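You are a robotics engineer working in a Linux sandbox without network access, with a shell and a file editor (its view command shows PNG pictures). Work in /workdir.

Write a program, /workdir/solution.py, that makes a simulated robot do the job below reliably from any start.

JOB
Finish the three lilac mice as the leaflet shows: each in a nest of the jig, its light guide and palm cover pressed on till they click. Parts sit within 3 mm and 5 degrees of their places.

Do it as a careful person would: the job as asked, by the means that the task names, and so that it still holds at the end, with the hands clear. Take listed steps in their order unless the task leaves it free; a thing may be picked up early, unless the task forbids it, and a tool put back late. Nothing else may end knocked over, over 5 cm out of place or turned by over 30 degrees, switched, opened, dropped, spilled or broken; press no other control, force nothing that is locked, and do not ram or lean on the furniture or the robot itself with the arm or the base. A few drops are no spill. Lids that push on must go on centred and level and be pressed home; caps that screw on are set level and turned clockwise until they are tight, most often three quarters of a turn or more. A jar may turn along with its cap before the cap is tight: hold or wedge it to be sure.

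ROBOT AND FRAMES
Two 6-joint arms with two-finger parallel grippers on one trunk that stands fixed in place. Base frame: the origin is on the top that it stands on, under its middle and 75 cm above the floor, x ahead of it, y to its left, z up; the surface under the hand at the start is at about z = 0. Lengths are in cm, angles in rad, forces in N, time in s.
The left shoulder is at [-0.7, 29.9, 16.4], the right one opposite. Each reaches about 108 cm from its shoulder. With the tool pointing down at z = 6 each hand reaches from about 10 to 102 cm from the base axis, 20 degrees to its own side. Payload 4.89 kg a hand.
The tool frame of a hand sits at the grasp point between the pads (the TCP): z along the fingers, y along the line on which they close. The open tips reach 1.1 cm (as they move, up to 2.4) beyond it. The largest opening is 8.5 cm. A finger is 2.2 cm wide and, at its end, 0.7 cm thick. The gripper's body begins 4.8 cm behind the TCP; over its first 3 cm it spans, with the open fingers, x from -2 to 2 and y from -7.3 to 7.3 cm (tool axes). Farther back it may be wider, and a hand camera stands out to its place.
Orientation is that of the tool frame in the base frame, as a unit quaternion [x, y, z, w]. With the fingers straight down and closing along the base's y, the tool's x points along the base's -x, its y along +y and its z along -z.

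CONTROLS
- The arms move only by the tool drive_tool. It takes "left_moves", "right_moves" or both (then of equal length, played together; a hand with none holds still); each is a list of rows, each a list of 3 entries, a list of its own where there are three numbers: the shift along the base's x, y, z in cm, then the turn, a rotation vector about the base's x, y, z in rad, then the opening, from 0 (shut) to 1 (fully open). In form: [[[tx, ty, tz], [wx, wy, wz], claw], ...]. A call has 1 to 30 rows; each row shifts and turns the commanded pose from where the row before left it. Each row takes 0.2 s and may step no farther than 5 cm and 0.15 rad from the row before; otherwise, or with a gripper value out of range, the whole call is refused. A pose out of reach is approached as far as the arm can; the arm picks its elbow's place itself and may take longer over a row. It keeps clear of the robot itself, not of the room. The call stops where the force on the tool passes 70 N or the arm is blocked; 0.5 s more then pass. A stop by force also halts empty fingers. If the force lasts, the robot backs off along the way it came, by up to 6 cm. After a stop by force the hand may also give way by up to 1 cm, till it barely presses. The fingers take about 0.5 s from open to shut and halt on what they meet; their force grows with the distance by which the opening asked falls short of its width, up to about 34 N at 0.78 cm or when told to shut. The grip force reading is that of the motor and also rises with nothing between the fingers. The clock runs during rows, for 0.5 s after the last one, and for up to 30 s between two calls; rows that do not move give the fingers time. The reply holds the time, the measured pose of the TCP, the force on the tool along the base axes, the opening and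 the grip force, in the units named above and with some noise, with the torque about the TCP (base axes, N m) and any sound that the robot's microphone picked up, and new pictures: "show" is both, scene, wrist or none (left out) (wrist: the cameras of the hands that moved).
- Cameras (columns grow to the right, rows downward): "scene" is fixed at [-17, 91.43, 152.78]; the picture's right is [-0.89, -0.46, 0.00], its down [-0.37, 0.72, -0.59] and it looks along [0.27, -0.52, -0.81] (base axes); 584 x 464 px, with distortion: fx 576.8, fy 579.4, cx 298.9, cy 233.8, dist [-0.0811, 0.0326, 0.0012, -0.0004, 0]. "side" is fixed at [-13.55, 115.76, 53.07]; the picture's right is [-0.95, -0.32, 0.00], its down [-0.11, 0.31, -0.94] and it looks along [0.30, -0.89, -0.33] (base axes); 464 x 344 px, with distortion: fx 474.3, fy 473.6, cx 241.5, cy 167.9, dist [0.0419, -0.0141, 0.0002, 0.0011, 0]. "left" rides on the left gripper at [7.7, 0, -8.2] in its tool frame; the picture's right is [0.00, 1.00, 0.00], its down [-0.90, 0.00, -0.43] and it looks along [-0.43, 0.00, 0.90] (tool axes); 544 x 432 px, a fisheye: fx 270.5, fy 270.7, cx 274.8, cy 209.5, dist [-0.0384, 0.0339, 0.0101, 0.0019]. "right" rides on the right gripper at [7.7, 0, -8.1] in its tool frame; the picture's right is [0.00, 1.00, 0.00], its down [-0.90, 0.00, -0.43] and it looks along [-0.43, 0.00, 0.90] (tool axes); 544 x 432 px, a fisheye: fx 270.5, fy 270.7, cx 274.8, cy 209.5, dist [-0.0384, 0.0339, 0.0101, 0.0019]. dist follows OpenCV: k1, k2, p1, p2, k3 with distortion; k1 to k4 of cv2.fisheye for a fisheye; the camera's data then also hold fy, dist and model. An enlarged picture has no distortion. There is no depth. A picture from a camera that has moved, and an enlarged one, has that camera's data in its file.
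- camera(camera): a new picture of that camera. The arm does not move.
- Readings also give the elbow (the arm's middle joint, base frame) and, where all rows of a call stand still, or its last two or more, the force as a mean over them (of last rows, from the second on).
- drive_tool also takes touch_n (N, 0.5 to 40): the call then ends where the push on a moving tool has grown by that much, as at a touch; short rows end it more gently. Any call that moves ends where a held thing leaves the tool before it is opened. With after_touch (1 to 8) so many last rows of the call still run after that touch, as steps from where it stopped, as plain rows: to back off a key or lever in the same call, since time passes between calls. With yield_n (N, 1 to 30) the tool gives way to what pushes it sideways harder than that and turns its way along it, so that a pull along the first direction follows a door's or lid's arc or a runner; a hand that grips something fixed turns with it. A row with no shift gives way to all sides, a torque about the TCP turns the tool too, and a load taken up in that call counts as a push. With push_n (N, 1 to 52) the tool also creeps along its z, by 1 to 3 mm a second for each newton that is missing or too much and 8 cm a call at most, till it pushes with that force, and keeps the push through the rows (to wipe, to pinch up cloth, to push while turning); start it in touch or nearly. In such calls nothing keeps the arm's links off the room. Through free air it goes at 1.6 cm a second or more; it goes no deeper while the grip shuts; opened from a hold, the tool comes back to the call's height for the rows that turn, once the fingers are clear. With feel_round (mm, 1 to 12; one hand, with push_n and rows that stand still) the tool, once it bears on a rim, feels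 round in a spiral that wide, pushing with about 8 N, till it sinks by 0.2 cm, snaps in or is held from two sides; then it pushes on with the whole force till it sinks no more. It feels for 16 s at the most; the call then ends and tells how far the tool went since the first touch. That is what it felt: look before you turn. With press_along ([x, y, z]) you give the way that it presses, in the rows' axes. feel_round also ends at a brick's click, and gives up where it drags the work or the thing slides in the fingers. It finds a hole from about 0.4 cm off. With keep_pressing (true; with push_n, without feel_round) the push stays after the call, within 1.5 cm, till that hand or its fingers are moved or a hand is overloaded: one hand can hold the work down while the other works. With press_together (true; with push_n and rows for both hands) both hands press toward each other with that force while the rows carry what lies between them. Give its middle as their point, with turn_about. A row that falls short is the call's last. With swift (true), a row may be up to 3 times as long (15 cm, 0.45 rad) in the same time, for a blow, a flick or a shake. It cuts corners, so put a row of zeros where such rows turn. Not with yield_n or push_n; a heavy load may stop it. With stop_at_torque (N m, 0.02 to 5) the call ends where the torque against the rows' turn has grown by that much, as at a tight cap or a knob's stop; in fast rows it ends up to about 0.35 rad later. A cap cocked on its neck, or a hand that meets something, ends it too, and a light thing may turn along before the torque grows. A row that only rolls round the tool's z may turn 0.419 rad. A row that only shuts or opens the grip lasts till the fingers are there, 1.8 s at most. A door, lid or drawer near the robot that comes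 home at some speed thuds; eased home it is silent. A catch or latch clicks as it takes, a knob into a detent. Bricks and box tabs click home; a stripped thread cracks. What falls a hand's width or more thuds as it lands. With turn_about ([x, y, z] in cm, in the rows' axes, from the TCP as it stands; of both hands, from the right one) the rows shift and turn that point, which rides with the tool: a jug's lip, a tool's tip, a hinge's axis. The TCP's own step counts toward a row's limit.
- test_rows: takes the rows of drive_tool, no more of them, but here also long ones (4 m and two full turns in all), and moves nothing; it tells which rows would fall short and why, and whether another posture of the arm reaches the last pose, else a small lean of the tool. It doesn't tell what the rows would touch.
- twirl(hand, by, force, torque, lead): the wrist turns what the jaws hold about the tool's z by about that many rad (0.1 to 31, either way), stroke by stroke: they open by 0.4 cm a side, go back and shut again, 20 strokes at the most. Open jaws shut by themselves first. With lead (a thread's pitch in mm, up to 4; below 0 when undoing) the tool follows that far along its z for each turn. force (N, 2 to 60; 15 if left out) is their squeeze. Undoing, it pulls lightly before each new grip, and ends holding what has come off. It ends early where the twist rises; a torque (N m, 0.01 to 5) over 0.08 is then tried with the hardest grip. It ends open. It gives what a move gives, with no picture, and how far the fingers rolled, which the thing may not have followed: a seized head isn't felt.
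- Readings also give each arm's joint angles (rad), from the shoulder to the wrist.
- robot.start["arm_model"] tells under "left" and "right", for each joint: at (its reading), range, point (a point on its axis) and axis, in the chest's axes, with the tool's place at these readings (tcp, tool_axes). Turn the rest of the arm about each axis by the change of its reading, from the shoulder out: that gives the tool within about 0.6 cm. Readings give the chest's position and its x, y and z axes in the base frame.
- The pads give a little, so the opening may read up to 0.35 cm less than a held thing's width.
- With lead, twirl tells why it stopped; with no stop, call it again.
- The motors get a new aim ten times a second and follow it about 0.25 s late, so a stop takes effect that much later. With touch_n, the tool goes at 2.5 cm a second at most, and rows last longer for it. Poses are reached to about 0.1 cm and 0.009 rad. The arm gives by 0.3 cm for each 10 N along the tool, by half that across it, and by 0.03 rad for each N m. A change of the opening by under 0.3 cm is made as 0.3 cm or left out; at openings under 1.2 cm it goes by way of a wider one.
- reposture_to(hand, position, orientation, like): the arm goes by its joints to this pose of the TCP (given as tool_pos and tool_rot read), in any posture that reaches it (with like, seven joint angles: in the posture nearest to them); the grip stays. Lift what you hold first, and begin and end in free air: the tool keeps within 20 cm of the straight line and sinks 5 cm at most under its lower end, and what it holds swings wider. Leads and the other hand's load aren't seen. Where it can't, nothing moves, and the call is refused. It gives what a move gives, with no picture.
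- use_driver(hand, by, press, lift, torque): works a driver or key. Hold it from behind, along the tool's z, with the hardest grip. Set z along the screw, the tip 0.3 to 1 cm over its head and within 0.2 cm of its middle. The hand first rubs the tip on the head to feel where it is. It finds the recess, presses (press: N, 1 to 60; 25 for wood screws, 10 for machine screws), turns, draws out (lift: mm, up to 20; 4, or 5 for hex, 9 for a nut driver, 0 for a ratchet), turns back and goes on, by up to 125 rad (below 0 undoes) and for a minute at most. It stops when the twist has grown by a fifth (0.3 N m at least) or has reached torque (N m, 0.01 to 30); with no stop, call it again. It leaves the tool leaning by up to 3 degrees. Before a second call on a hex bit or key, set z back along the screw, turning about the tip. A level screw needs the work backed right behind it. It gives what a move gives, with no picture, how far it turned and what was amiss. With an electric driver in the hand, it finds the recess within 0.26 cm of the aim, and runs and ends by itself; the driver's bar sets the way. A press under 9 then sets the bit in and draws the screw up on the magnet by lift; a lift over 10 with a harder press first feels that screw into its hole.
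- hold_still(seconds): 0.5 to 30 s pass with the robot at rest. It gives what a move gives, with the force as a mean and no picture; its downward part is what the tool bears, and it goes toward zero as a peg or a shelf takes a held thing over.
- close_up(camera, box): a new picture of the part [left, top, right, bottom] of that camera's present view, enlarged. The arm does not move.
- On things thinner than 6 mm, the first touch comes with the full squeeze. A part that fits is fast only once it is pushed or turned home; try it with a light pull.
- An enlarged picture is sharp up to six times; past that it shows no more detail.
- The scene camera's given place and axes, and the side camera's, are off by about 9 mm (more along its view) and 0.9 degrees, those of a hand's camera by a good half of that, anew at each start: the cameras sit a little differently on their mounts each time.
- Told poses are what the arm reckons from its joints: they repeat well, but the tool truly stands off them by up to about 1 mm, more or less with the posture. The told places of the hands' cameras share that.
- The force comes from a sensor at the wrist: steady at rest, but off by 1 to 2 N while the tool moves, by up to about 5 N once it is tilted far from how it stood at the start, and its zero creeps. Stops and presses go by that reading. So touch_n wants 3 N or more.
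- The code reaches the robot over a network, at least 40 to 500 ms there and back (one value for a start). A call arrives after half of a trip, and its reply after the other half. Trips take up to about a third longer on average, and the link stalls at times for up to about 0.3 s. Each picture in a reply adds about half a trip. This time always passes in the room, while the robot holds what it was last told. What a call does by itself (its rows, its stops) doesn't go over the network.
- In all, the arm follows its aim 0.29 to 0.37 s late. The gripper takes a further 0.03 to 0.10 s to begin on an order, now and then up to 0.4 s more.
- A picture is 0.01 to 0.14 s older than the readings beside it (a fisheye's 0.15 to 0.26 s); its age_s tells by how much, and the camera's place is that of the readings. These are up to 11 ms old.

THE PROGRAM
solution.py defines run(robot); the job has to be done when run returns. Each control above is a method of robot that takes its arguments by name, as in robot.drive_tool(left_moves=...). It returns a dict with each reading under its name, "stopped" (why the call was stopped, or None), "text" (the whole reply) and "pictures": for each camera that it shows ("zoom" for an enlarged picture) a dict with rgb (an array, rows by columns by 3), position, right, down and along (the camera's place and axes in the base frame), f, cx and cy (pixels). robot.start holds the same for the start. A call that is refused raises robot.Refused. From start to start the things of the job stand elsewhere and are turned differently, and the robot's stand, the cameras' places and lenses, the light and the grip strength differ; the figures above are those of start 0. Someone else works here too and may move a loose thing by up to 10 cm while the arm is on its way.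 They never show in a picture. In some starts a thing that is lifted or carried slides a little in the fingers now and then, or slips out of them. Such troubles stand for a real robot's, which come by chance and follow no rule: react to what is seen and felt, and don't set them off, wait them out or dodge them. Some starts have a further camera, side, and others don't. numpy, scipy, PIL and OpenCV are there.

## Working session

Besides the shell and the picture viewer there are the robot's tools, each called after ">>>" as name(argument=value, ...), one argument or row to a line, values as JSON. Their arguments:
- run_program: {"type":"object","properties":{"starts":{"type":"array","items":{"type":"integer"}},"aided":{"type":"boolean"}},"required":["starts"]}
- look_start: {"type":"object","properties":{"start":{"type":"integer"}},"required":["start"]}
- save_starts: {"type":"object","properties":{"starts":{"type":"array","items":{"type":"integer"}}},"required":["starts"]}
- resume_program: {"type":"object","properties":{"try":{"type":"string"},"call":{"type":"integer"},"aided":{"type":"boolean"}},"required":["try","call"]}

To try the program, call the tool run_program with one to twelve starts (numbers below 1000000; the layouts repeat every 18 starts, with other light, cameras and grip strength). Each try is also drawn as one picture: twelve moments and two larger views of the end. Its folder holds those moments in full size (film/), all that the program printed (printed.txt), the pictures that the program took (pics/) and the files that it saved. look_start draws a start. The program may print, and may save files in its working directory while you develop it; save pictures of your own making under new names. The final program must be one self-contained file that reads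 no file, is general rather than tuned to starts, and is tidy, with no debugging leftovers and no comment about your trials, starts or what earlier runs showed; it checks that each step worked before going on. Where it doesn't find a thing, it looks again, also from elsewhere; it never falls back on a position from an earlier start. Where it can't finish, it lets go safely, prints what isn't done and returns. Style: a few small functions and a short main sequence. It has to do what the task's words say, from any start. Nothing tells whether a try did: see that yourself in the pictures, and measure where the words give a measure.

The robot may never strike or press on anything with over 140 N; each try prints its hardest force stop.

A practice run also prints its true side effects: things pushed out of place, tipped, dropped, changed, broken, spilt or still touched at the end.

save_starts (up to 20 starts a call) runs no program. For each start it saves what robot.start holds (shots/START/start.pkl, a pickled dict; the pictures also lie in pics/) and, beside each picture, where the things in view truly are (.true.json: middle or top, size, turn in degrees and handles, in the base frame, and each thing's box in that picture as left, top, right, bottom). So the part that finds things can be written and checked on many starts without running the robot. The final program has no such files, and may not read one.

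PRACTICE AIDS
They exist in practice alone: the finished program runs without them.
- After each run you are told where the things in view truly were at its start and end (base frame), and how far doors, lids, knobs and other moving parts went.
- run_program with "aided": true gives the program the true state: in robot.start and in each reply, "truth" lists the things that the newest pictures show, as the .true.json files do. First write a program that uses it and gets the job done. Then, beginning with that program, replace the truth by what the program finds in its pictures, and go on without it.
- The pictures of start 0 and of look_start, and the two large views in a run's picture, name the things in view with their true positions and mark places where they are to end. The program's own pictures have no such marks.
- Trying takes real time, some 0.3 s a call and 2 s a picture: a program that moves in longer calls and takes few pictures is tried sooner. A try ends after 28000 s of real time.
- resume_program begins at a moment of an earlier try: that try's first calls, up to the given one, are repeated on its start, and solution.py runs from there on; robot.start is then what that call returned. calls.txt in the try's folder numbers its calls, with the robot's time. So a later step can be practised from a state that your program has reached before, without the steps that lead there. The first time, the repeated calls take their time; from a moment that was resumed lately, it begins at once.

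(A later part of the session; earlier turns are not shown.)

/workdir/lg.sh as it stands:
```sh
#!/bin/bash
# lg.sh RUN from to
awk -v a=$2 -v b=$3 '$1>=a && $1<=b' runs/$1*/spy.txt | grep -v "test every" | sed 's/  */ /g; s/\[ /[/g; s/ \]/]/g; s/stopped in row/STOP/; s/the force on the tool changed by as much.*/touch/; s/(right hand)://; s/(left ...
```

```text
truly, at the end (base frame, cm): bare lilac mouse middle [32.7, -15.0, 2.9], turned -91.0 degrees; bare lilac mouse middle [32.7, 5.0, 2.9], turned -90.0 degrees; bare lilac mouse middle [32.7, -5.0, 2.9], turned -90.0 degrees; pink light guide middle [33.8, 5.0, 3.8], turned -90.0 degrees; lilac palm cover middle [36.6, 5.0, 3.4], turned -89.0 degrees; pink light guide middle [33.7, -5.0, 3.8], turned -90.0 degrees; lilac palm cover middle [36.5, -5.0, 3.4], turned -89.0 degrees; pink light guide middle [33.8, -15.0, 3.8], turned -91.0 degrees; lilac palm cover middle [36.5, -15.0, 3.4], turned -91.0 degrees; yellow speed button middle [31.7, 5.0, 4.4], slid to -0.0 (shut 0.0, open 0.1); right mouse button middle [30.1, 6.8, 3.7], turned to -0.0 degrees (shut 0.0, open 1.0); left mouse button middle [30.0, 3.2, 3.7], turned to -0.0 degrees (shut 0.0, open 1.0); yellow thumb button middle [31.4, 1.9, 3.2], slid to -0.0 (shut 0.0, open 0.1); yellow speed button middle [31.7, -5.0, 4.4], slid to -0.0 (shut 0.0, open 0.1); scroll wheel middle [29.3, 5.0, 3.4], turned to -0.4 degrees (shut 0.0, open 360.0); right mouse button middle [30.0, -3.2, 3.7], turned to -0.0 degrees (shut 0.0, open 1.0)
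truly, parts that move: yellow thumb button slides from 0 (shut) to 1 (open) mm: -0 at the start, -0 to -0 on the way, -0 at the end; yellow speed button slides from 0 (shut) to 1 (open) mm: -0 at the start, -0 to -0 on the way, -0 at the end; left mouse button turns from 0 (shut) to 1 (open) degrees: -0 at the start, -0 to -0 on the way, -0 at the end; scroll wheel turns from 0 (shut) to 360 (open) degrees: -0 at the start, -0.4 to -0 on the way, -0.4 at the end; right mouse button turns from 0 (shut) to 1 (open) degrees: -0 at the start, -0 to -0 on the way, -0 at the end; left mouse button turns from 0 (shut) to 1 (open) degrees: -0 at the start, -0 to -0 on the way, -0 at the end; left mouse button turns from 0 (shut) to 1 (open) degrees: -0 at the start, -0 to -0 on the way, -0 at the end; right mouse button turns from 0 (shut) to 1 (open) degrees: -0 at the start, -0 to -0 on the way, -0 at the end
133 right : stopped in row 26 (right hand): held thing l
calls 496 pics 96 t 860.0 real 1409

start 326: the program ran to its end; ended at 892 s after 427 calls; force stops 0; side effects: none; picture: runs/052_start326/film.png
truly, at the start (base frame, cm): bare lilac mouse middle [13.8, 1.0, 1.9], turned -28.0 degrees; bare lilac mouse middle [30.1, 35.3, 1.9], turned -69.0 degrees; bare lilac mouse middle [49.9, 48.2, 1.9], turned 154.0 degrees; pink light guide middle [28.8, -23.8, 1.6], turned -90.0 degrees; lilac palm cover middle [29.3, -33.8, 1.6], turned -95.0 degrees; pink light guide middle [37.0, -23.8, 1.6], turned -90.0 degrees; lilac palm cover middle [36.9, -34.3, 1.6], turned -87.0 degrees; pink light guide middle [45.2, -23.8, 1.6], turned -90.0 degrees; lilac palm cover middle [45.9, -33.3, 1.6], turned -92.0 degrees; leaflet middle [65.5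, -10.6, 13.3], turned -96.0 degrees
truly, at the end (base frame, cm): bare lilac mouse middle [37.6, 10.1, 2.9], turned -89.0 degrees; bare lilac mouse middle [37.6, -10.0, 2.9], turned -89.0 degrees; bare lilac mouse middle [37.6, 0.0, 2.9], turned -90.0 degrees; pink light guide middle [38.7, 10.1, 3.8], turned -90.0 degrees; lilac palm cover middle [41.5, 10.1, 3.4], turned -89.0 degrees; pink light guide middle [38.7, 0.0, 3.8], turned -90.0 degrees; lilac palm cover middle [41.5, 0.0, 3.4], turned -89.0 degrees; pink light guide middle [38.7, -10.0, 3.8], turned -90.0 degrees; lilac palm cover middle [41.5, -10.0, 3.4], turned -89.0 degrees; yellow speed button middle [36.7, 10.1, 4.4], slid to -0.0 (shut 0.0, open 0.1); left mouse button middle [35.0, 8.2, 3.7], turned to -0.0 degrees (shut 0.0, open 1.0); right mouse button middle [35.0, 11.9, 3.7], turned to -0.0 degrees (shut 0.0, open 1.0); yellow thumb button middle [36.4, 7.0, 3.2], slid to -0.0 (shut 0.0, open 0.1); scroll wheel middle [34.2, 10.0, 3.4], turned to -0.0 degrees (shut 0.0, open 360.0); yellow speed button middle [36.6, 0.0, 4.4], slid to -0.0 (shut 0.0, open 0.1); right mouse button middle [35.0, 1.9, 3.7], turned to -0.0 degrees (shut 0.0, open 1.0)
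truly, parts that move: yellow speed button slides from 0 (shut) to 1 (open) mm: -0 at the start, -0 to -0 on the way, -0 at the end; left mouse button turns from 0 (shut) to 1 (open) degrees: -0 at the start, -0 to -0 on the way, -0 at the end; right mouse button turns from 0 (shut) to 1 (open) degrees: -0 at the start, -0 to -0 on the way, -0 at the end; yellow thumb button slides from 0 (shut) to 1 (open) mm: -0 at the start, -0 to -0 on the way, -0 at the end; scroll wheel turns from 0 (shut) to 360 (open) degrees: -0 at the start, -0 to -0 on the way, -0 at the end; left mouse button turns from 0 (shut) to 1 (open) degrees: -0 at the start, -0 to -0 on the way, -0 at the end; left mouse button turns from 0 (shut) to 1 (open) degrees: -0 at the start, -0 to -0 on the way, -0 at the end; scroll wheel turns from 0 (shut) to 360 (open) degrees: -0 at the start, -0 to -0 on the way, -0 at the end
calls 427 pics 89 t 891.6 real 1375

start 327: the program ran to its end; ended at 735 s after 447 calls; force stops 1, the hardest at 70 N; side effects: none; picture: runs/052_start327/film.png
truly, at the start (base frame, cm): bare lilac mouse middle [21.3, 15.9, 1.9], turned -54.0 degrees; bare lilac mouse middle [24.4, 29.7, 1.9], turned -86.0 degrees; bare lilac mouse middle [44.5, 42.4, 1.9], turned -91.0 degrees; pink light guide middle [23.8, -28.8, 1.6], turned -90.0 degrees; lilac palm cover middle [23.7, -39.3, 1.6], turned -95.0 degrees; pink light guide middle [32.0, -28.8, 1.6], turned -90.0 degrees; lilac palm cover middle [32.2, -39.0, 1.6], turned -92.0 degrees; pink light guide middle [40.2, -28.8, 1.6], turned -90.0 degrees; lilac palm cover middle [40.5, -38.0, 1.6], turned -76.0 degrees; leaflet middle [55.9, 6.8, 13.3], turned -90.0 degrees; yellow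 thumb button middle [22.1, 12.6, 2.2], slid to -0.0 (shut 0.0, open 0.1); left mouse button middle [20.2, 12.8, 2.7], turned to -0.0 degrees (shut 0.0, open 1.0); yellow speed button middle [20.5, 15.3, 3.4], slid to -0.0 (shut 0.0, open 0.1); brass weight middle [38.0, -75.0, 0.8], turned -90.0 degrees; yellow scroll wheel middle [31.0, -74.5, 1.8], turned -90.0 degrees; scroll wheel middle [18.5, 13.8, 2.4], turned to -0.0 degrees (shut 0.0, open 360.0)
truly, at the end (base frame, cm): bare lilac mouse middle [32.6, -5.1, 2.9], turned -90.0 degrees; bare lilac mouse middle [32.7, -15.0, 2.9], turned -89.0 degrees; bare lilac mouse middle [32.7, 4.8, 2.9], turned -90.0 degrees; pink light guide middle [33.7, 4.8, 3.8], turned -91.0 degrees; lilac palm cover middle [36.5, 4.8, 3.4], turned -90.0 degrees; pink light guide middle [33.7, -5.1, 3.8], turned -91.0 degrees; lilac palm cover middle [36.5, -5.1, 3.4], turned -89.0 degrees; pink light guide middle [33.7, -15.0, 3.8], turned -89.0 degrees; lilac palm cover middle [36.5, -15.0, 3.4], turned -88.0 degrees; yellow speed button middle [31.7, 4.8, 4.4], slid to -0.0 (shut 0.0, open 0.1); right mouse button middle [30.0, 6.7, 3.7], turned to -0.0 degrees (shut 0.0, open 1.0); left mouse button middle [30.0, 3.0, 3.7], turned to -0.0 degrees (shut 0.0, open 1.0); yellow thumb button middle [31.4, 1.8, 3.2], slid to -0.0 (shut 0.0, open 0.1); yellow speed button middle [31.7, -5.1, 4.4], slid to -0.0 (shut 0.0, open 0.1); scroll wheel middle [29.2, 4.9, 3.4], turned to -0.0 degrees (shut 0.0, open 360.0); leaflet middle [55.9, 6.8, 13.3], turned -90.0 degrees
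truly, parts that move: yellow thumb button slides from 0 (shut) to 1 (open) mm: -0 at the start, -0 to -0 on the way, -0 at the end; left mouse button turns from 0 (shut) to 1 (open) degrees: -0 at the start, -0 to -0 on the way, -0 at the end; yellow speed button slides from 0 (shut) to 1 (open) mm: -0 at the start, -0 to -0 on the way, -0 at the end; scroll wheel turns from 0 (shut) to 360 (open) degrees: -0 at the start, -0 to -0 on the way, -0 at the end; right mouse button turns from 0 (shut) to 1 (open) degrees: -0 at the start, -0 to -0 on the way, -0 at the end; right mouse button turns from 0 (shut) to 1 (open) degrees: -0 at the start, -0 to -0 on the way, -0 at the end; right mouse button turns from 0 (shut) to 1 (open) degrees: -0 at the start, -0 to -0 on the way, -0 at the end; left mouse button turns from 0 (shut) to 1 (open) degrees: -0 at the start, -0 to -0 on the way, -0 at the end
calls 447 pics 89 t 734.8 real 1105

start 328: the program ran to its end; ended at 898 s after 460 calls; force stops 1, the hardest at 70 N; side effects: none; picture: runs/052_start328/film.png
truly, at the start (base frame, cm): bare lilac mouse middle [30.3, 33.0, 1.9], turned -107.0 degrees; bare lilac mouse middle [13.9, 3.5, 1.9], turned 29.0 degrees; bare lilac mouse middle [38.4, 47.7, 1.9], turned -143.0 degrees; pink light guide middle [28.8, -23.8, 1.6], turned -90.0 degrees; lilac palm cover middle [28.7, -34.3, 1.6], turned -95.0 degrees; pink light guide middle [37.0, -23.8, 1.6], turned -90.0 degrees; lilac palm cover middle [36.8, -34.5, 1.6], turned -89.0 degrees; pink light guide middle [45.2, -23.8, 1.6], turned -90.0 degrees; lilac palm cover middle [44.5, -33.2, 1.6], turned -87.0 degrees; leaflet middle [65.6, 0.2, 13.3], turned -88.0 degrees; yellow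 speed button middle [29.4, 33.2, 3.4], slid to -0.0 (shut 0.0, open 0.1); yellow thumb button middle [28.2, 30.4, 2.2], slid to -0.0 (shut 0.0, open 0.1); left mouse button middle [27.2, 32.0, 2.7], turned to -0.0 degrees (shut 0.0, open 1.0); right mouse button middle [28.3, 35.5, 2.7], turned to -0.0 degrees (shut 0.0, open 1.0); scroll wheel middle [27.0, 34.0, 2.4], turned to -0.0 degrees (shut 0.0, open 360.0); yellow speed button middle [37.8, 48.5, 3.4], slid to -0.0 (shut 0.0, open 0.1)
truly, at the end (base frame, cm): bare lilac mouse middle [37.7, -10.0, 2.9], turned -90.0 degrees; bare lilac mouse middle [37.7, 10.1, 2.9], turned -90.0 degrees; bare lilac mouse middle [37.6, 0.0, 2.9], turned -90.0 degrees; pink light guide middle [38.8, 10.1, 3.8], turned -90.0 degrees; lilac palm cover middle [41.6, 10.1, 3.4], turned -90.0 degrees; pink light guide middle [38.7, 0.0, 3.8], turned -90.0 degrees; lilac palm cover middle [41.5, 0.0, 3.4], turned -90.0 degrees; pink light guide middle [38.8, -10.0, 3.8], turned -90.0 degrees; lilac palm cover middle [41.6, -10.0, 3.4], turned -90.0 degrees; yellow speed button middle [36.8, 10.1, 4.4], slid to -0.0 (shut 0.0, open 0.1); left mouse button middle [35.1, 8.3, 3.7], turned to -0.0 degrees (shut 0.0, open 1.0); right mouse button middle [35.1, 11.9, 3.7], turned to -0.0 degrees (shut 0.0, open 1.0); yellow thumb button middle [36.5, 7.0, 3.2], slid to -0.0 (shut 0.0, open 0.1); scroll wheel middle [34.3, 10.1, 3.4], turned to -0.0 degrees (shut 0.0, open 360.0); yellow speed button middle [36.7, 0.0, 4.4], slid to -0.0 (shut 0.0, open 0.1); right mouse button middle [35.0, 1.8, 3.7], turned to -0.0 degrees (shut 0.0, open 1.0)
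truly, parts that move: yellow speed button slides from 0 (shut) to 1 (open) mm: -0 at the start, -0 to -0 on the way, -0 at the end; yellow thumb button slides from 0 (shut) to 1 (open) mm: -0 at the start, -0 to -0 on the way, -0 at the end; left mouse button turns from 0 (shut) to 1 (open) degrees: -0 at the start, -0 to -0 on the way, -0 at the end; right mouse button turns from 0 (shut) to 1 (open) degrees: -0 at the start, -0 to -0 on the way, -0 at the end; scroll wheel turns from 0 (shut) to 360 (open) degrees: -0 at the start, -0 to -0 on the way, -0 at the end; right mouse button turns from 0 (shut) to 1 (open) degrees: -0 at the start, -0 to -0 on the way, -0 at the end; right mouse button turns from 0 (shut) to 1 (open) degrees: -0 at the start, -0 to -0 on the way, -0 at the end; left mouse button turns from 0 (shut) to 1 (open) degrees: -0 at the start, -0 to -0 on the way, -0 at the end
132 right : stopped in row 5 (right hand): held thing le
calls 460 pics 94 t 898.1 real 1414

start 329: the program ran to its end; ended at 840 s after 462 calls; force stops 0; side effects: none; picture: runs/052_start329/film.png
truly, at the start (base frame, cm): bare lilac mouse middle [23.6, 20.2, 1.9], turned 101.0 degrees; bare lilac mouse middle [48.1, 22.2, 1.9], turned -77.0 degrees; bare lilac mouse middle [29.8, 38.5, 1.9], turned -84.0 degrees; pink light guide middle [23.8, -23.8, 1.6], turned -90.0 degrees; lilac palm cover middle [22.5, -34.0, 1.6], turned -95.0 degrees; pink light guide middle [32.0, -23.8, 1.6], turned -90.0 degrees; lilac palm cover middle [32.5, -33.3, 1.6], turned -87.0 degrees; pink light guide middle [40.2, -23.8, 1.6], turned -90.0 degrees; lilac palm cover middle [40.7, -34.1, 1.6], turned -83.0 degrees; leaflet middle [59.1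, -6.7, 13.3], turned -95.0 degrees; yellow thumb button middle [47.5, 18.9, 2.2], slid to -0.0 (shut 0.0, open 0.1); yellow speed button middle [47.1, 22.0, 3.4], slid to -0.0 (shut 0.0, open 0.1); left mouse button middle [45.9, 19.8, 2.7], turned to -0.0 degrees (shut 0.0, open 1.0); scroll wheel middle [44.7, 21.4, 2.4], turned to -0.0 degrees (shut 0.0, open 360.0); right mouse button middle [45.1, 23.4, 2.7], turned to -0.0 degrees (shut 0.0, open 1.0); right mouse button middle [26.5, 18.9, 2.7], turned to -0.0 degrees (shut 0.0, open 1.0)
truly, at the end (base frame, cm): bare lilac mouse middle [32.7, 10.0, 2.9], turned -90.0 degrees; bare lilac mouse middle [32.7, 0.0, 2.9], turned -88.0 degrees; bare lilac mouse middle [32.7, -10.0, 2.9], turned -90.0 degrees; pink light guide middle [33.7, 10.0, 3.8], turned -90.0 degrees; lilac palm cover middle [36.5, 10.0, 3.4], turned -90.0 degrees; pink light guide middle [33.8, 0.1, 3.8], turned -88.0 degrees; lilac palm cover middle [36.6, 0.1, 3.4], turned -89.0 degrees; pink light guide middle [33.8, -10.0, 3.8], turned -90.0 degrees; lilac palm cover middle [36.6, -10.0, 3.4], turned -89.0 degrees; yellow speed button middle [31.7, 10.0, 4.4], slid to -0.0 (shut 0.0, open 0.1); right mouse button middle [30.0, 11.8, 3.7], turned to -0.0 degrees (shut 0.0, open 1.0); left mouse button middle [30.0, 8.2, 3.7], turned to -0.0 degrees (shut 0.0, open 1.0); yellow thumb button middle [31.4, 6.9, 3.2], slid to -0.0 (shut 0.0, open 0.1); yellow speed button middle [31.7, 0.0, 4.4], slid to -0.0 (shut 0.0, open 0.1); scroll wheel middle [29.2, 10.0, 3.4], turned to -0.0 degrees (shut 0.0, open 360.0); right mouse button middle [30.0, 1.8, 3.7], turned to -0.0 degrees (shut 0.0, open 1.0)
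truly, parts that move: yellow thumb button slides from 0 (shut) to 1 (open) mm: -0 at the start, -0 to -0 on the way, -0 at the end; yellow speed button slides from 0 (shut) to 1 (open) mm: -0 at the start, -0 to -0 on the way, -0 at the end; left mouse button turns from 0 (shut) to 1 (open) degrees: -0 at the start, -0 to -0 on the way, -0 at the end; scroll wheel turns from 0 (shut) to 360 (open) degrees: -0 at the start, -0 to -0 on the way, -0 at the end; right mouse button turns from 0 (shut) to 1 (open) degrees: -0 at the start, -0 to -0 on the way, -0 at the end; right mouse button turns from 0 (shut) to 1 (open) degrees: -0 at the start, -0 to -0 on the way, -0 at the end; right mouse button turns from 0 (shut) to 1 (open) degrees: -0 at the start, -0 to -0 on the way, -0 at the end; right mouse button turns from 0 (shut) to 1 (open) degrees: -0 at the start, -0 to -0 on the way, -0 at the end
212 guide is not there.
calls 462 pics 94 t 839.9 real 1378

start 330: the program ran to its end; ended at 926 s after 465 calls; force stops 0; side effects: none; picture: runs/052_start330/film.png
truly, at the start (base frame, cm): bare lilac mouse middle [21.1, 11.2, 1.9], turned -70.0 degrees; bare lilac mouse middle [43.5, 16.3, 1.9], turned 135.0 degrees; bare lilac mouse middle [21.5, 36.8, 1.9], turned -147.0 degrees; pink light guide middle [28.8, -33.8, 1.6], turned -90.0 degrees; lilac palm cover middle [27.8, -44.0, 1.6], turned -95.0 degrees; pink light guide middle [37.0, -33.8, 1.6], turned -90.0 degrees; lilac palm cover middle [37.1, -43.4, 1.6], turned -79.0 degrees; pink light guide middle [45.2, -33.8, 1.6], turned -90.0 degrees; lilac palm cover middle [45.2, -43.1, 1.6], turned -90.0 degrees; leaflet middle [64.4, 3.4, 13.3], turned -91.0 degrees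; yellow scroll wheel middle [36.0, -79.5, 1.8], turned -90.0 degrees; blue click switch middle [29.5, -78.5, 1.6], turned -90.0 degrees; yellow speed button middle [44.2, 17.0, 3.4], slid to -0.0 (shut 0.0, open 0.1); right mouse button middle [46.7, 17.0, 2.7], turned to -0.0 degrees (shut 0.0, open 1.0); brass weight middle [43.0, -80.0, 0.8], turned -90.0 degrees; green circuit board middle [36.6, -89.2, 2.1], turned -90.0 degrees
truly, at the end (base frame, cm): bare lilac mouse middle [37.7, -10.0, 2.9], turned -89.0 degrees; bare lilac mouse middle [37.6, -20.0, 2.9], turned -90.0 degrees; bare lilac mouse middle [37.7, 0.1, 2.9], turned -91.0 degrees; pink light guide middle [38.7, 0.1, 3.8], turned -91.0 degrees; lilac palm cover middle [41.5, 0.0, 3.4], turned -91.0 degrees; pink light guide middle [38.7, -10.0, 3.8], turned -89.0 degrees; lilac palm cover middle [41.5, -9.9, 3.4], turned -90.0 degrees; pink light guide middle [38.7, -20.0, 3.8], turned -90.0 degrees; lilac palm cover middle [41.4, -20.1, 3.4], turned -90.0 degrees; yellow speed button middle [36.7, 0.1, 4.4], slid to -0.0 (shut 0.0, open 0.1); right mouse button middle [35.1, 2.0, 3.7], turned to -0.0 degrees (shut 0.0, open 1.0); left mouse button middle [35.0, -1.7, 3.7], turned to -0.0 degrees (shut 0.0, open 1.0); yellow thumb button middle [36.4, -3.0, 3.2], slid to -0.0 (shut 0.0, open 0.1); scroll wheel middle [34.2, 0.2, 3.4], turned to -0.0 degrees (shut 0.0, open 360.0); yellow speed button middle [36.7, -10.0, 4.4], slid to -0.0 (shut 0.0, open 0.1); right mouse button middle [35.0, -8.2, 3.7], turned to -0.0 degrees (shut 0.0, open 1.0)
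truly, parts that move: yellow speed button slides from 0 (shut) to 1 (open) mm: -0 at the start, -0 to -0 on the way, -0 at the end; right mouse button turns from 0 (shut) to 1 (open) degrees: -0 at the start, -0 to -0 on the way, -0 at the end; scroll wheel turns from 0 (shut) to 360 (open) degrees: -0 at the start, -0 to -0 on the way, -0 at the end; left mouse button turns from 0 (shut) to 1 (open) degrees: -0 at the start, -0 to -0 on the way, -0 at the end; yellow thumb button slides from 0 (shut) to 1 (open) mm: -0 at the start, -0 to -0 on the way, -0 at the end; left mouse button turns from 0 (shut) to 1 (open) degrees: -0 at the start, -0 to -0 on the way, -0 at the end; left mouse button turns from 0 (shut) to 1 (open) degrees: -0 at the start, -0 to -0 on the way, -0 at the end; right mouse button turns from 0 (shut) to 1 (open) degrees: -0 at the start, -0 to -0 on the way, -0 at the end
calls 465 pics 91 t 926.3 real 1515

start 331: the program ran to its end; ended at 1252 s after 558 calls; force stops 0; side effects: none; picture: runs/052_start331/film.png
truly, at the start (base frame, cm): bare lilac mouse middle [26.9, 20.9, 1.9], turned 124.0 degrees; bare lilac mouse middle [53.9, 21.6, 1.9], turned 19.0 degrees; bare lilac mouse middle [23.0, 40.0, 1.9], turned 96.0 degrees; pink light guide middle [23.8, -28.8, 1.6], turned -90.0 degrees; lilac palm cover middle [23.5, -37.1, 1.6], turned -86.0 degrees; pink light guide middle [32.0, -28.8, 1.6], turned -90.0 degrees; lilac palm cover middle [32.9, -37.2, 1.6], turned -89.0 degrees; pink light guide middle [40.2, -28.8, 1.6], turned -90.0 degrees; lilac palm cover middle [40.6, -38.5, 1.6], turned -82.0 degrees; leaflet middle [58.7, -10.1, 13.3], turned -81.0 degrees; yellow speed button middle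 [54.2, 20.7, 3.4], slid to -0.0 (shut 0.0, open 0.1); right mouse button middle [53.1, 18.5, 2.7], turned to -0.0 degrees (shut 0.0, open 1.0); scroll wheel middle [55.0, 18.3, 2.4], turned to -0.0 degrees (shut 0.0, open 360.0); left mouse button middle [56.5, 19.7, 2.7], turned to -0.0 degrees (shut 0.0, open 1.0); right mouse button middle [30.1, 20.8, 2.7], turned to -0.0 degrees (shut 0.0, open 1.0); scroll wheel middle [29.8, 22.8, 2.4], turned to -0.0 degrees (shut 0.0, open 360.0)
truly, at the end (base frame, cm): bare lilac mouse middle [32.6, -15.0, 2.9], turned -90.0 degrees; bare lilac mouse middle [32.7, -5.0, 2.9], turned -90.0 degrees; bare lilac mouse middle [32.7, 5.0, 2.9], turned -90.0 degrees; pink light guide middle [33.8, 5.0, 3.8], turned -91.0 degrees; lilac palm cover middle [36.6, 5.0, 3.4], turned -90.0 degrees; pink light guide middle [33.8, -5.0, 3.8], turned 90.0 degrees; lilac palm cover middle [36.6, -5.0, 3.4], turned -90.0 degrees; pink light guide middle [33.7, -15.0, 3.8], turned -90.0 degrees; lilac palm cover middle [36.5, -15.0, 3.4], turned -89.0 degrees; yellow speed button middle [31.8, 5.0, 4.4], slid to -0.0 (shut 0.0, open 0.1); right mouse button middle [30.1, 6.9, 3.7], turned to -0.0 degrees (shut 0.0, open 1.0); left mouse button middle [30.1, 3.2, 3.7], turned to -0.0 degrees (shut 0.0, open 1.0); yellow thumb button middle [31.4, 1.9, 3.2], slid to -0.0 (shut 0.0, open 0.1); yellow speed button middle [31.8, -5.0, 4.4], slid to -0.0 (shut 0.0, open 0.1); scroll wheel middle [29.3, 5.0, 3.4], turned to -0.0 degrees (shut 0.0, open 360.0); right mouse button middle [30.1, -3.2, 3.7], turned to -0.0 degrees (shut 0.0, open 1.0)
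truly, parts that move: yellow speed button slides from 0 (shut) to 1 (open) mm: -0 at the start, -0 to -0 on the way, -0 at the end; right mouse button turns from 0 (shut) to 1 (open) degrees: -0 at the start, -0 to -0 on the way, -0 at the end; scroll wheel turns from 0 (shut) to 360 (open) degrees: -0 at the start, -0 to -0 on the way, -0 at the end; left mouse button turns from 0 (shut) to 1 (open) degrees: -0 at the start, -0 to -0 on the way, -0 at the end; right mouse button turns from 0 (shut) to 1 (open) degrees: -0 at the start, -0 to -0 on the way, -0 at the end; scroll wheel turns from 0 (shut) to 360 (open) degrees: -0 at the start, -0 to -0 on the way, -0 at the end; right mouse button turns from 0 (shut) to 1 (open) degrees: -0 at the start, -0 to -0 on the way, -0 at the end; scroll wheel turns from 0 (shut) to 360 (open) degrees: -0 at the start, -0 to -0 on the way, -0 at the end
66 left : stopped in row 6 (left hand): held thing left
246 left : stopped in row 5 (left hand): held thing left
calls 558 pics 105 t 1251.6 real 2233

start 332: the program ran to its end; ended at 876 s after 444 calls; force stops 0; side effects: none; picture: runs/052_start332/film.png
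truly, at the start (base frame, cm): bare lilac mouse middle [9.9, 24.9, 1.9], turned -47.0 degrees; bare lilac mouse middle [32.8, 61.5, 1.9], turned -82.0 degrees; bare lilac mouse middle [14.9, 72.9, 1.9], turned -47.0 degrees; pink light guide middle [23.8, 1.2, 1.6], turned -90.0 degrees; lilac palm cover middle [24.1, -8.0, 1.6], turned -93.0 degrees; pink light guide middle [32.0, 1.2, 1.6], turned -90.0 degrees; lilac palm cover middle [31.3, -7.7, 1.6], turned -90.0 degrees; pink light guide middle [40.2, 1.2, 1.6], turned -90.0 degrees; lilac palm cover middle [41.2, -7.2, 1.6], turned -88.0 degrees; yellow speed button middle [31.8, 61.3, 3.4], slid to -0.0 (shut 0.0, open 0.1); yellow thumb button middle [32.0, 58.3, 2.2], slid to -0.0 (shut 0.0, open 0.1); left mouse button middle [30.4, 59.3, 2.7], turned to -0.0 degrees (shut 0.0, open 1.0); right mouse button middle [29.9, 62.9, 2.7], turned to -0.0 degrees (shut 0.0, open 1.0); scroll wheel middle [29.4, 61.0, 2.4], turned to -0.0 degrees (shut 0.0, open 360.0); leaflet middle [58.0, 24.2, 13.3], turned -88.0 degrees; yellow thumb button middle [16.1, 69.8, 2.2], slid to -0.0 (shut 0.0, open 0.1)
truly, at the end (base frame, cm): bare lilac mouse middle [32.7, 34.9, 2.9], turned -89.0 degrees; bare lilac mouse middle [32.6, 15.0, 2.9], turned -91.0 degrees; bare lilac mouse middle [32.7, 25.0, 2.9], turned -89.0 degrees; pink light guide middle [33.7, 34.9, 3.8], turned -89.0 degrees; lilac palm cover middle [36.5, 35.0, 3.4], turned -90.0 degrees; pink light guide middle [33.7, 25.0, 3.8], turned -90.0 degrees; lilac palm cover middle [36.5, 25.0, 3.4], turned -90.0 degrees; pink light guide middle [33.7, 15.0, 3.8], turned -91.0 degrees; lilac palm cover middle [36.5, 15.0, 3.4], turned -91.0 degrees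; yellow speed button middle [31.7, 34.9, 4.4], slid to -0.0 (shut 0.0, open 0.1); left mouse button middle [30.0, 33.0, 3.7], turned to -0.0 degrees (shut 0.0, open 1.0); right mouse button middle [30.0, 36.7, 3.7], turned to -0.0 degrees (shut 0.0, open 1.0); yellow thumb button middle [31.5, 31.8, 3.2], slid to -0.0 (shut 0.0, open 0.1); scroll wheel middle [29.2, 34.9, 3.4], turned to 0.0 degrees (shut 0.0, open 360.0); yellow speed button middle [31.7, 25.0, 4.4], slid to -0.0 (shut 0.0, open 0.1); right mouse button middle [30.0, 26.8, 3.7], turned to -0.0 degrees (shut 0.0, open 1.0)
truly, parts that move: yellow speed button slides from 0 (shut) to 1 (open) mm: -0 at the start, -0 to -0 on the way, -0 at the end; yellow thumb button slides from 0 (shut) to 1 (open) mm: -0 at the start, -0 to -0 on the way, -0 at the end; left mouse button turns from 0 (shut) to 1 (open) degrees: -0 at the start, -0 to -0 on the way, -0 at the end; right mouse button turns from 0 (shut) to 1 (open) degrees: -0 at the start, -0 to -0 on the way, -0 at the end; scroll wheel turns from 0 (shut) to 360 (open) degrees: -0 at the start, -0 to -0 on the way, 0 at the end; left mouse button turns from 0 (shut) to 1 (open) degrees: -0 at the start, -0 to -0 on the way, -0 at the end; left mouse button turns from 0 (shut) to 1 (open) degrees: -0 at the start, -0 to -0 on the way, -0 at the end; right mouse button turns from 0 (shut) to 1 (open) degrees: -0 at the start, -0 to -0 on the way, -0 at the end
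calls 444 pics 93 t 876.1 real 1462

start 333: the program ran to its end; ended at 765 s after 457 calls; force stops 0; side effects: none; picture: runs/052_start333/film.png
truly, at the start (base frame, cm): bare lilac mouse middle [44.7, 41.4, 1.9], turned 89.0 degrees; bare lilac mouse middle [21.9, 13.6, 1.9], turned 42.0 degrees; bare lilac mouse middle [37.2, 25.2, 1.9], turned 151.0 degrees; pink light guide middle [28.8, -33.8, 1.6], turned -90.0 degrees; lilac palm cover middle [29.0, -43.0, 1.6], turned -89.0 degrees; pink light guide middle [37.0, -33.8, 1.6], turned -90.0 degrees; lilac palm cover middle [36.8, -42.8, 1.6], turned -99.0 degrees; pink light guide middle [45.2, -33.8, 1.6], turned -90.0 degrees; lilac palm cover middle [44.5, -44.2, 1.6], turned -87.0 degrees; leaflet middle [60.7, 1.7, 13.3], turned -85.0 degrees; left mouse button middle [25.1, 12.8, 2.7], turned to -0.0 degrees (shut 0.0, open 1.0); scroll wheel middle [24.2, 11.0, 2.4], turned to -0.0 degrees (shut 0.0, open 360.0); yellow speed button middle [37.6, 26.0, 3.4], slid to -0.0 (shut 0.0, open 0.1); yellow thumb button middle [25.1, 14.7, 2.2], slid to -0.0 (shut 0.0, open 0.1); right mouse button middle [22.4, 10.4, 2.7], turned to -0.0 degrees (shut 0.0, open 1.0); yellow speed button middle [22.6, 12.9, 3.4], slid to -0.0 (shut 0.0, open 0.1)
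truly, at the end (base frame, cm): bare lilac mouse middle [37.7, 0.0, 2.9], turned -90.0 degrees; bare lilac mouse middle [37.6, -10.1, 2.9], turned -89.0 degrees; bare lilac mouse middle [37.6, -19.9, 2.9], turned -90.0 degrees; pink light guide middle [38.7, 0.0, 3.8], turned -90.0 degrees; lilac palm cover middle [41.5, 0.0, 3.4], turned -89.0 degrees; pink light guide middle [38.7, -10.1, 3.8], turned -90.0 degrees; lilac palm cover middle [41.5, -10.1, 3.4], turned -89.0 degrees; pink light guide middle [38.7, -19.9, 3.8], turned -90.0 degrees; lilac palm cover middle [41.5, -19.9, 3.4], turned -90.0 degrees; yellow speed button middle [36.7, -0.1, 4.4], slid to -0.0 (shut 0.0, open 0.1); right mouse button middle [35.0, 1.8, 3.7], turned to -0.0 degrees (shut 0.0, open 1.0); left mouse button middle [35.0, -1.9, 3.7], turned to -0.0 degrees (shut 0.0, open 1.0); leaflet middle [60.7, 1.7, 13.3], turned -85.0 degrees; yellow thumb button middle [36.4, -3.1, 3.2], slid to -0.0 (shut 0.0, open 0.1); scroll wheel middle [34.2, -0.1, 3.4], turned to -0.0 degrees (shut 0.0, open 360.0); yellow speed button middle [36.7, -10.1, 4.4], slid to -0.0 (shut 0.0, open 0.1)
truly, parts that move: left mouse button turns from 0 (shut) to 1 (open) degrees: -0 at the start, -0 to -0 on the way, -0 at the end; scroll wheel turns from 0 (shut) to 360 (open) degrees: -0 at the start, -0 to -0 on the way, -0 at the end; yellow speed button slides from 0 (shut) to 1 (open) mm: -0 at the start, -0 to -0 on the way, -0 at the end; yellow thumb button slides from 0 (shut) to 1 (open) mm: -0 at the start, -0 to -0 on the way, -0 at the end; right mouse button turns from 0 (shut) to 1 (open) degrees: -0 at the start, -0 to -0 on the way, -0 at the end; right mouse button turns from 0 (shut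) to 1 (open) degrees: -0 at the start, -0 to -0 on the way, -0 at the end; right mouse button turns from 0 (shut) to 1 (open) degrees: -0 at the start, -0 to -0 on the way, -0 at the end; left mouse button turns from 0 (shut) to 1 (open) degrees: -0 at the start, -0 to -0 on the way, -0 at the end
calls 457 pics 96 t 765.4 real 1182
```

```bash
cd /workdir; ./lg.sh 052_start329 195 235 170 | grep -E " [MRIP] |PRINT|STOP|ITEM"; echo; ./lg.sh 052_start331 236 340 170 | grep -E " [MRIP] |PRINT|STOP|ITEM"
```

```text
195 R l light #45 m=[0.95] at [32.03 -23.78 1.49 0.08 -0.15 0.03]
199 M pick_up l guide #46 m=0.97 at [32.03 -23.77 1.5 0.04] d [-0. 0.01 0.01 -0.04 -0.14 0.03]
202 l 19 {'touch_n': 3} t 380.9 p [31.99, -23.8, 5.14] F [0.1, 0.5, 0.8] w 0.0 g 30.1 STOP 12  touch
206 M pick_up l guide #47 m=0.96 at [32.03 -23.63 1.38 0.09] d [0. 0.14 -0.21 0.04 0.04 -0.19]
212 M check_hold l guide #48 m=0.41 NONE at [33.66 -0.09 6.3 -0.22] d [-0.01 -0.08 -0. -0.22 0.13 0.12]
212 PRINT Trying again: the light guide is not where it was expected.
224 R l light #50 m=[0.97 0.97] at [32.04 -23.7 1.62 -0.17 -0.12 0.04]
228 M pick_up l guide #51 m=0.97 at [32.01 -23.88 1.37 -0.18] d [-0.02 -0.17 -0.24 -0.01 0.48 0.14]
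231 l 19 {'touch_n': 3} t 443.7 p [32.08, -23.88, 5.15] F [0.1, 0.9, 0.9] w 0.0 g 29.6 STOP 11  touch
235 M pick_up l guide #52 m=0.93 at [31.97 -23.96 1.38 -0.15] d [-0.04 -0.08 -0.22 0.03 0.01 0.15]

238 l 20 {'touch_n': 3} t 527.2 p [32.03, -28.67, 5.1] F [0.3, 1.1, 1.9] w 0.0 g 18.8 STOP 12  touch
242 M pick_up l guide #51 m=1.00 at [32.01 -28.53 1.34 -0.07] d [0. 0.15 -0.21 0. 0.06 -0.18]
246 l 5 t 542.6 p [32.01, -28.6, 10.47] F [-0.4, 1.2, 0.5] w 0.0 g 23.1 STOP 5  the held thing left the tool; the commanded pose is now the measured one
246 PRINT Trying again: the left arm did not arrive: STOP 5  the held thing left the tool; the commanded pose is now the measured one.
255 R l fallen #53 m=[0.12 1.] at [25.5 -26.43 0.61 131.25 86.55 88.2]
262 I #55 m=0.78 at [25.5 -26.43 0.56 -163.56 88. 152.67] up -1.00
263 P room 0.26 level 0.53 open 1.3 sh False hem False hand [26.74 -29.77 2.77 -116.21]
270 l 15 {'touch_n': 4} t 607.3 p [26.83, -29.78, 2.8] F [-0.4, 2.1, 1.4] w 1.32 g 0.1 STOP 12  touch
273 PRINT Trying again: the light guide has to be set down first.
277 l 30 {'touch_n': 4} t 631.6 p [11.01, 14.04, 2.37] F [0.5, 1.2, 1.3] w 0.44 g 24.8 STOP 30  touch
285 R l fallen #58 m=[0.22 0.95] at [8. 16.73 -0.96 -127.55 81.87 161.65]
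292 I #60 m=0.93 at [8.44 16.77 0.12 93.26 88.9 21.78] up -1.00
294 P room 0.31 level 0.11 open 1.7 sh True hem False hand [10.64 16.03 2.3 -55.52]
301 l 15 {'touch_n': 4} t 696.1 p [10.7, 16.01, 2.41] F [0.3, 1.6, 1.7] w 1.72 g 0.0 STOP 12  touch
305 M check_hold l guide #62 m=0.95 at [8.35 16.79 8.32 38.28] d [0.06 -0. -0.03 1. -3.08 0.65]
308 M check_hold l guide #63 m=0.96 at [30.03 -0.15 17.08 87.31] d [-0.05 -0.02 0. -1.89 -1.34 0.05]
313 r 19 {'touch_n': 3} t 737.7 p [30.05, -2.68, 19.43] F [2.8, -1.8, -0.6] w 0.0 g 21.3 STOP 14  touch
326 M check_hold r guide #64 m=0.79 at [33.67 -4.96 6.24 -0.61] d [-0.03 -0. -0. -0.61 -0.35 0.12]
327 M seated r mouse #65 m=0.84 at [32.71 -4.91 1.04 0.13] d [0.06 0.06 -0.04 0.16 0.01 0.31]
338 r 7 {'touch_n': 5} t 803.5 p [33.58, -4.89, 7.25] F [1.5, 0.5, 1.3] w 0.36 g 24.6 STOP 4  touch
```

View /workdir/runs/052_start331/film.png

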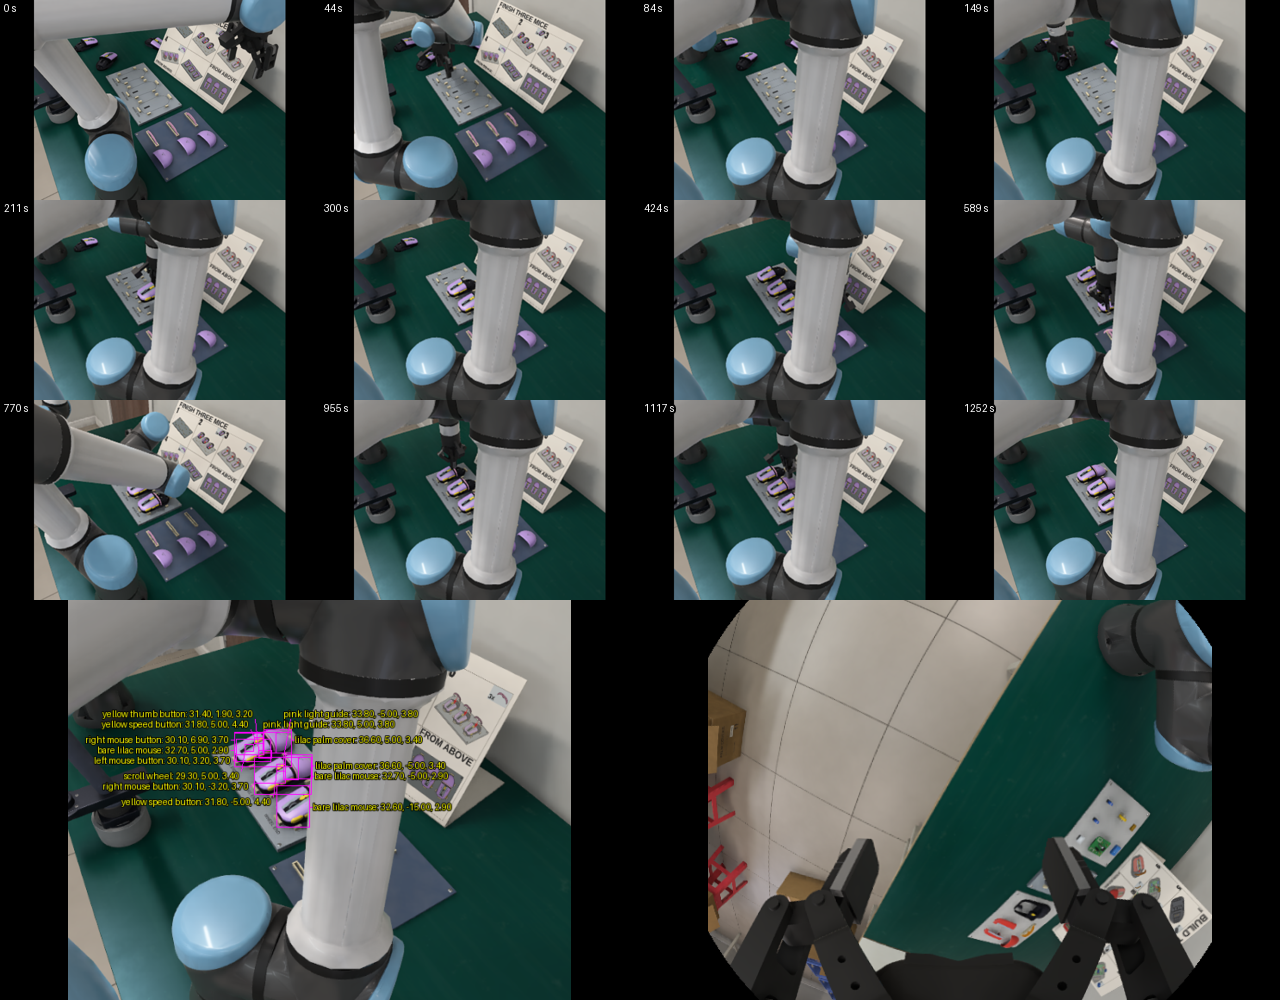

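```bash
cd /workdir; cat sh2.py; python3 sh2.py 3 0.7 051s204:0,1,2,3,4; cat t19.py
```

```text
"""python3 sh2.py cols scale run:idx,idx ..."""
from show import *
ims,lab=[],[]
for a in sys.argv[3:]:
    r,I=a.split(':'); L=load(r.replace('s','_start')+'/../'+'' if False else r.replace('s','_start')) if False else pickle.load(open(f"/workdir/runs/{r.replace('s','_start')}/log.pkl",'rb'))
    for i in map(int,I.split(',')): ims.append(draw(L[i])); lab.append(f"{r[3:]} {i} {L[i].get('tag','')} {L[i].get('match',0):.2f}")
mont(ims,'v/a.png',int(sys.argv[1]),float(sys.argv[2]),lab)
from show import *
from main import *
from scipy.optimize import least_squares
np.set_printoptions(suppress=True,precision=2,linewidth=200)
L=load('051_start204'); V=[view(e) for e in L[1:5]]
def pads(p):
    x0,x1,w,a0,a1,b0,b1=p
    box=lambda x0,x1,y0,y1: trace([(x0,y0,0),(x1,y0,0),(x1,y1,0),(x0,y1,0),(x0,y0,0)])
    return np.concatenate([box(x0,x1,-w,w),box(a0,a1,b0,b1),box(a0,a1,-b1,-b0)])
def ray(v,px): 
    d=v.pose[:3,:3]@np.r_[(px[0]-v.lens['cx'])/v.lens['f'],(px[1]-v.lens['cy'])/v.lens['f'],1]; return d/norm(d)
def tri(pxs):
    A=sum(np.eye(3)-np.outer(d,d) for d in [ray(v,p) for v,p in zip(V,pxs)]); b=sum((np.eye(3)-np.outer(d,d))@v.pose[:3,3] for v,d in [(v,ray(v,p)) for v,p in zip(V,pxs)]); return np.linalg.solve(A,b)
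k=1/.62
C=[tri([(np.array(p)-(337.3*i,0))*k for i,p in enumerate(P)]) for P in ([(90,160),(455,258),(752,168),(1178,101)],[(266,239),(595,123),(929,237),(1164,275)],[(251,268),(609,150),(901,251),(1131,254)])]
print(C); f=(C[1]+C[2])/2; x=(C[0]-f)/norm(C[0]-f); y=C[1]-C[2]; y-=x*(x@y); y/=norm(y); z=np.cross(x,y)
if z[2]>0: y,z=-y,-z
P=np.eye(4); P[:3,:3]=np.c_[x,y,z]; P[:3,3]=f+x*((np.array([25.4,7.7,2.7])-f)@x)
print(place(inv(P),C),place(inv(P),[25.4,7.7,2.7]),numbers(P))
ims=[]
for v in V:
    g=np.stack(np.meshgrid(np.arange(-7,7,.02),np.arange(-3.5,3.5,.02)),-1); im=sample(v.planes['light'],v.project(place(P,np.dstack([g,0*g[...,0]]))))
    n,lab,st,_=cv2.connectedComponentsWithStats(np.uint8(np.nan_to_num(im)>110))
    print([(round(s[0]*.02-7,2),round((s[0]+s[2])*.02-7,2),round(s[1]*.02-3.5,2),round((s[1]+s[3])*.02-3.5,2)) for s in st[1:].tolist() if 900<s[4]<12000 and s[4]>.8*s[2]*s[3]])
```

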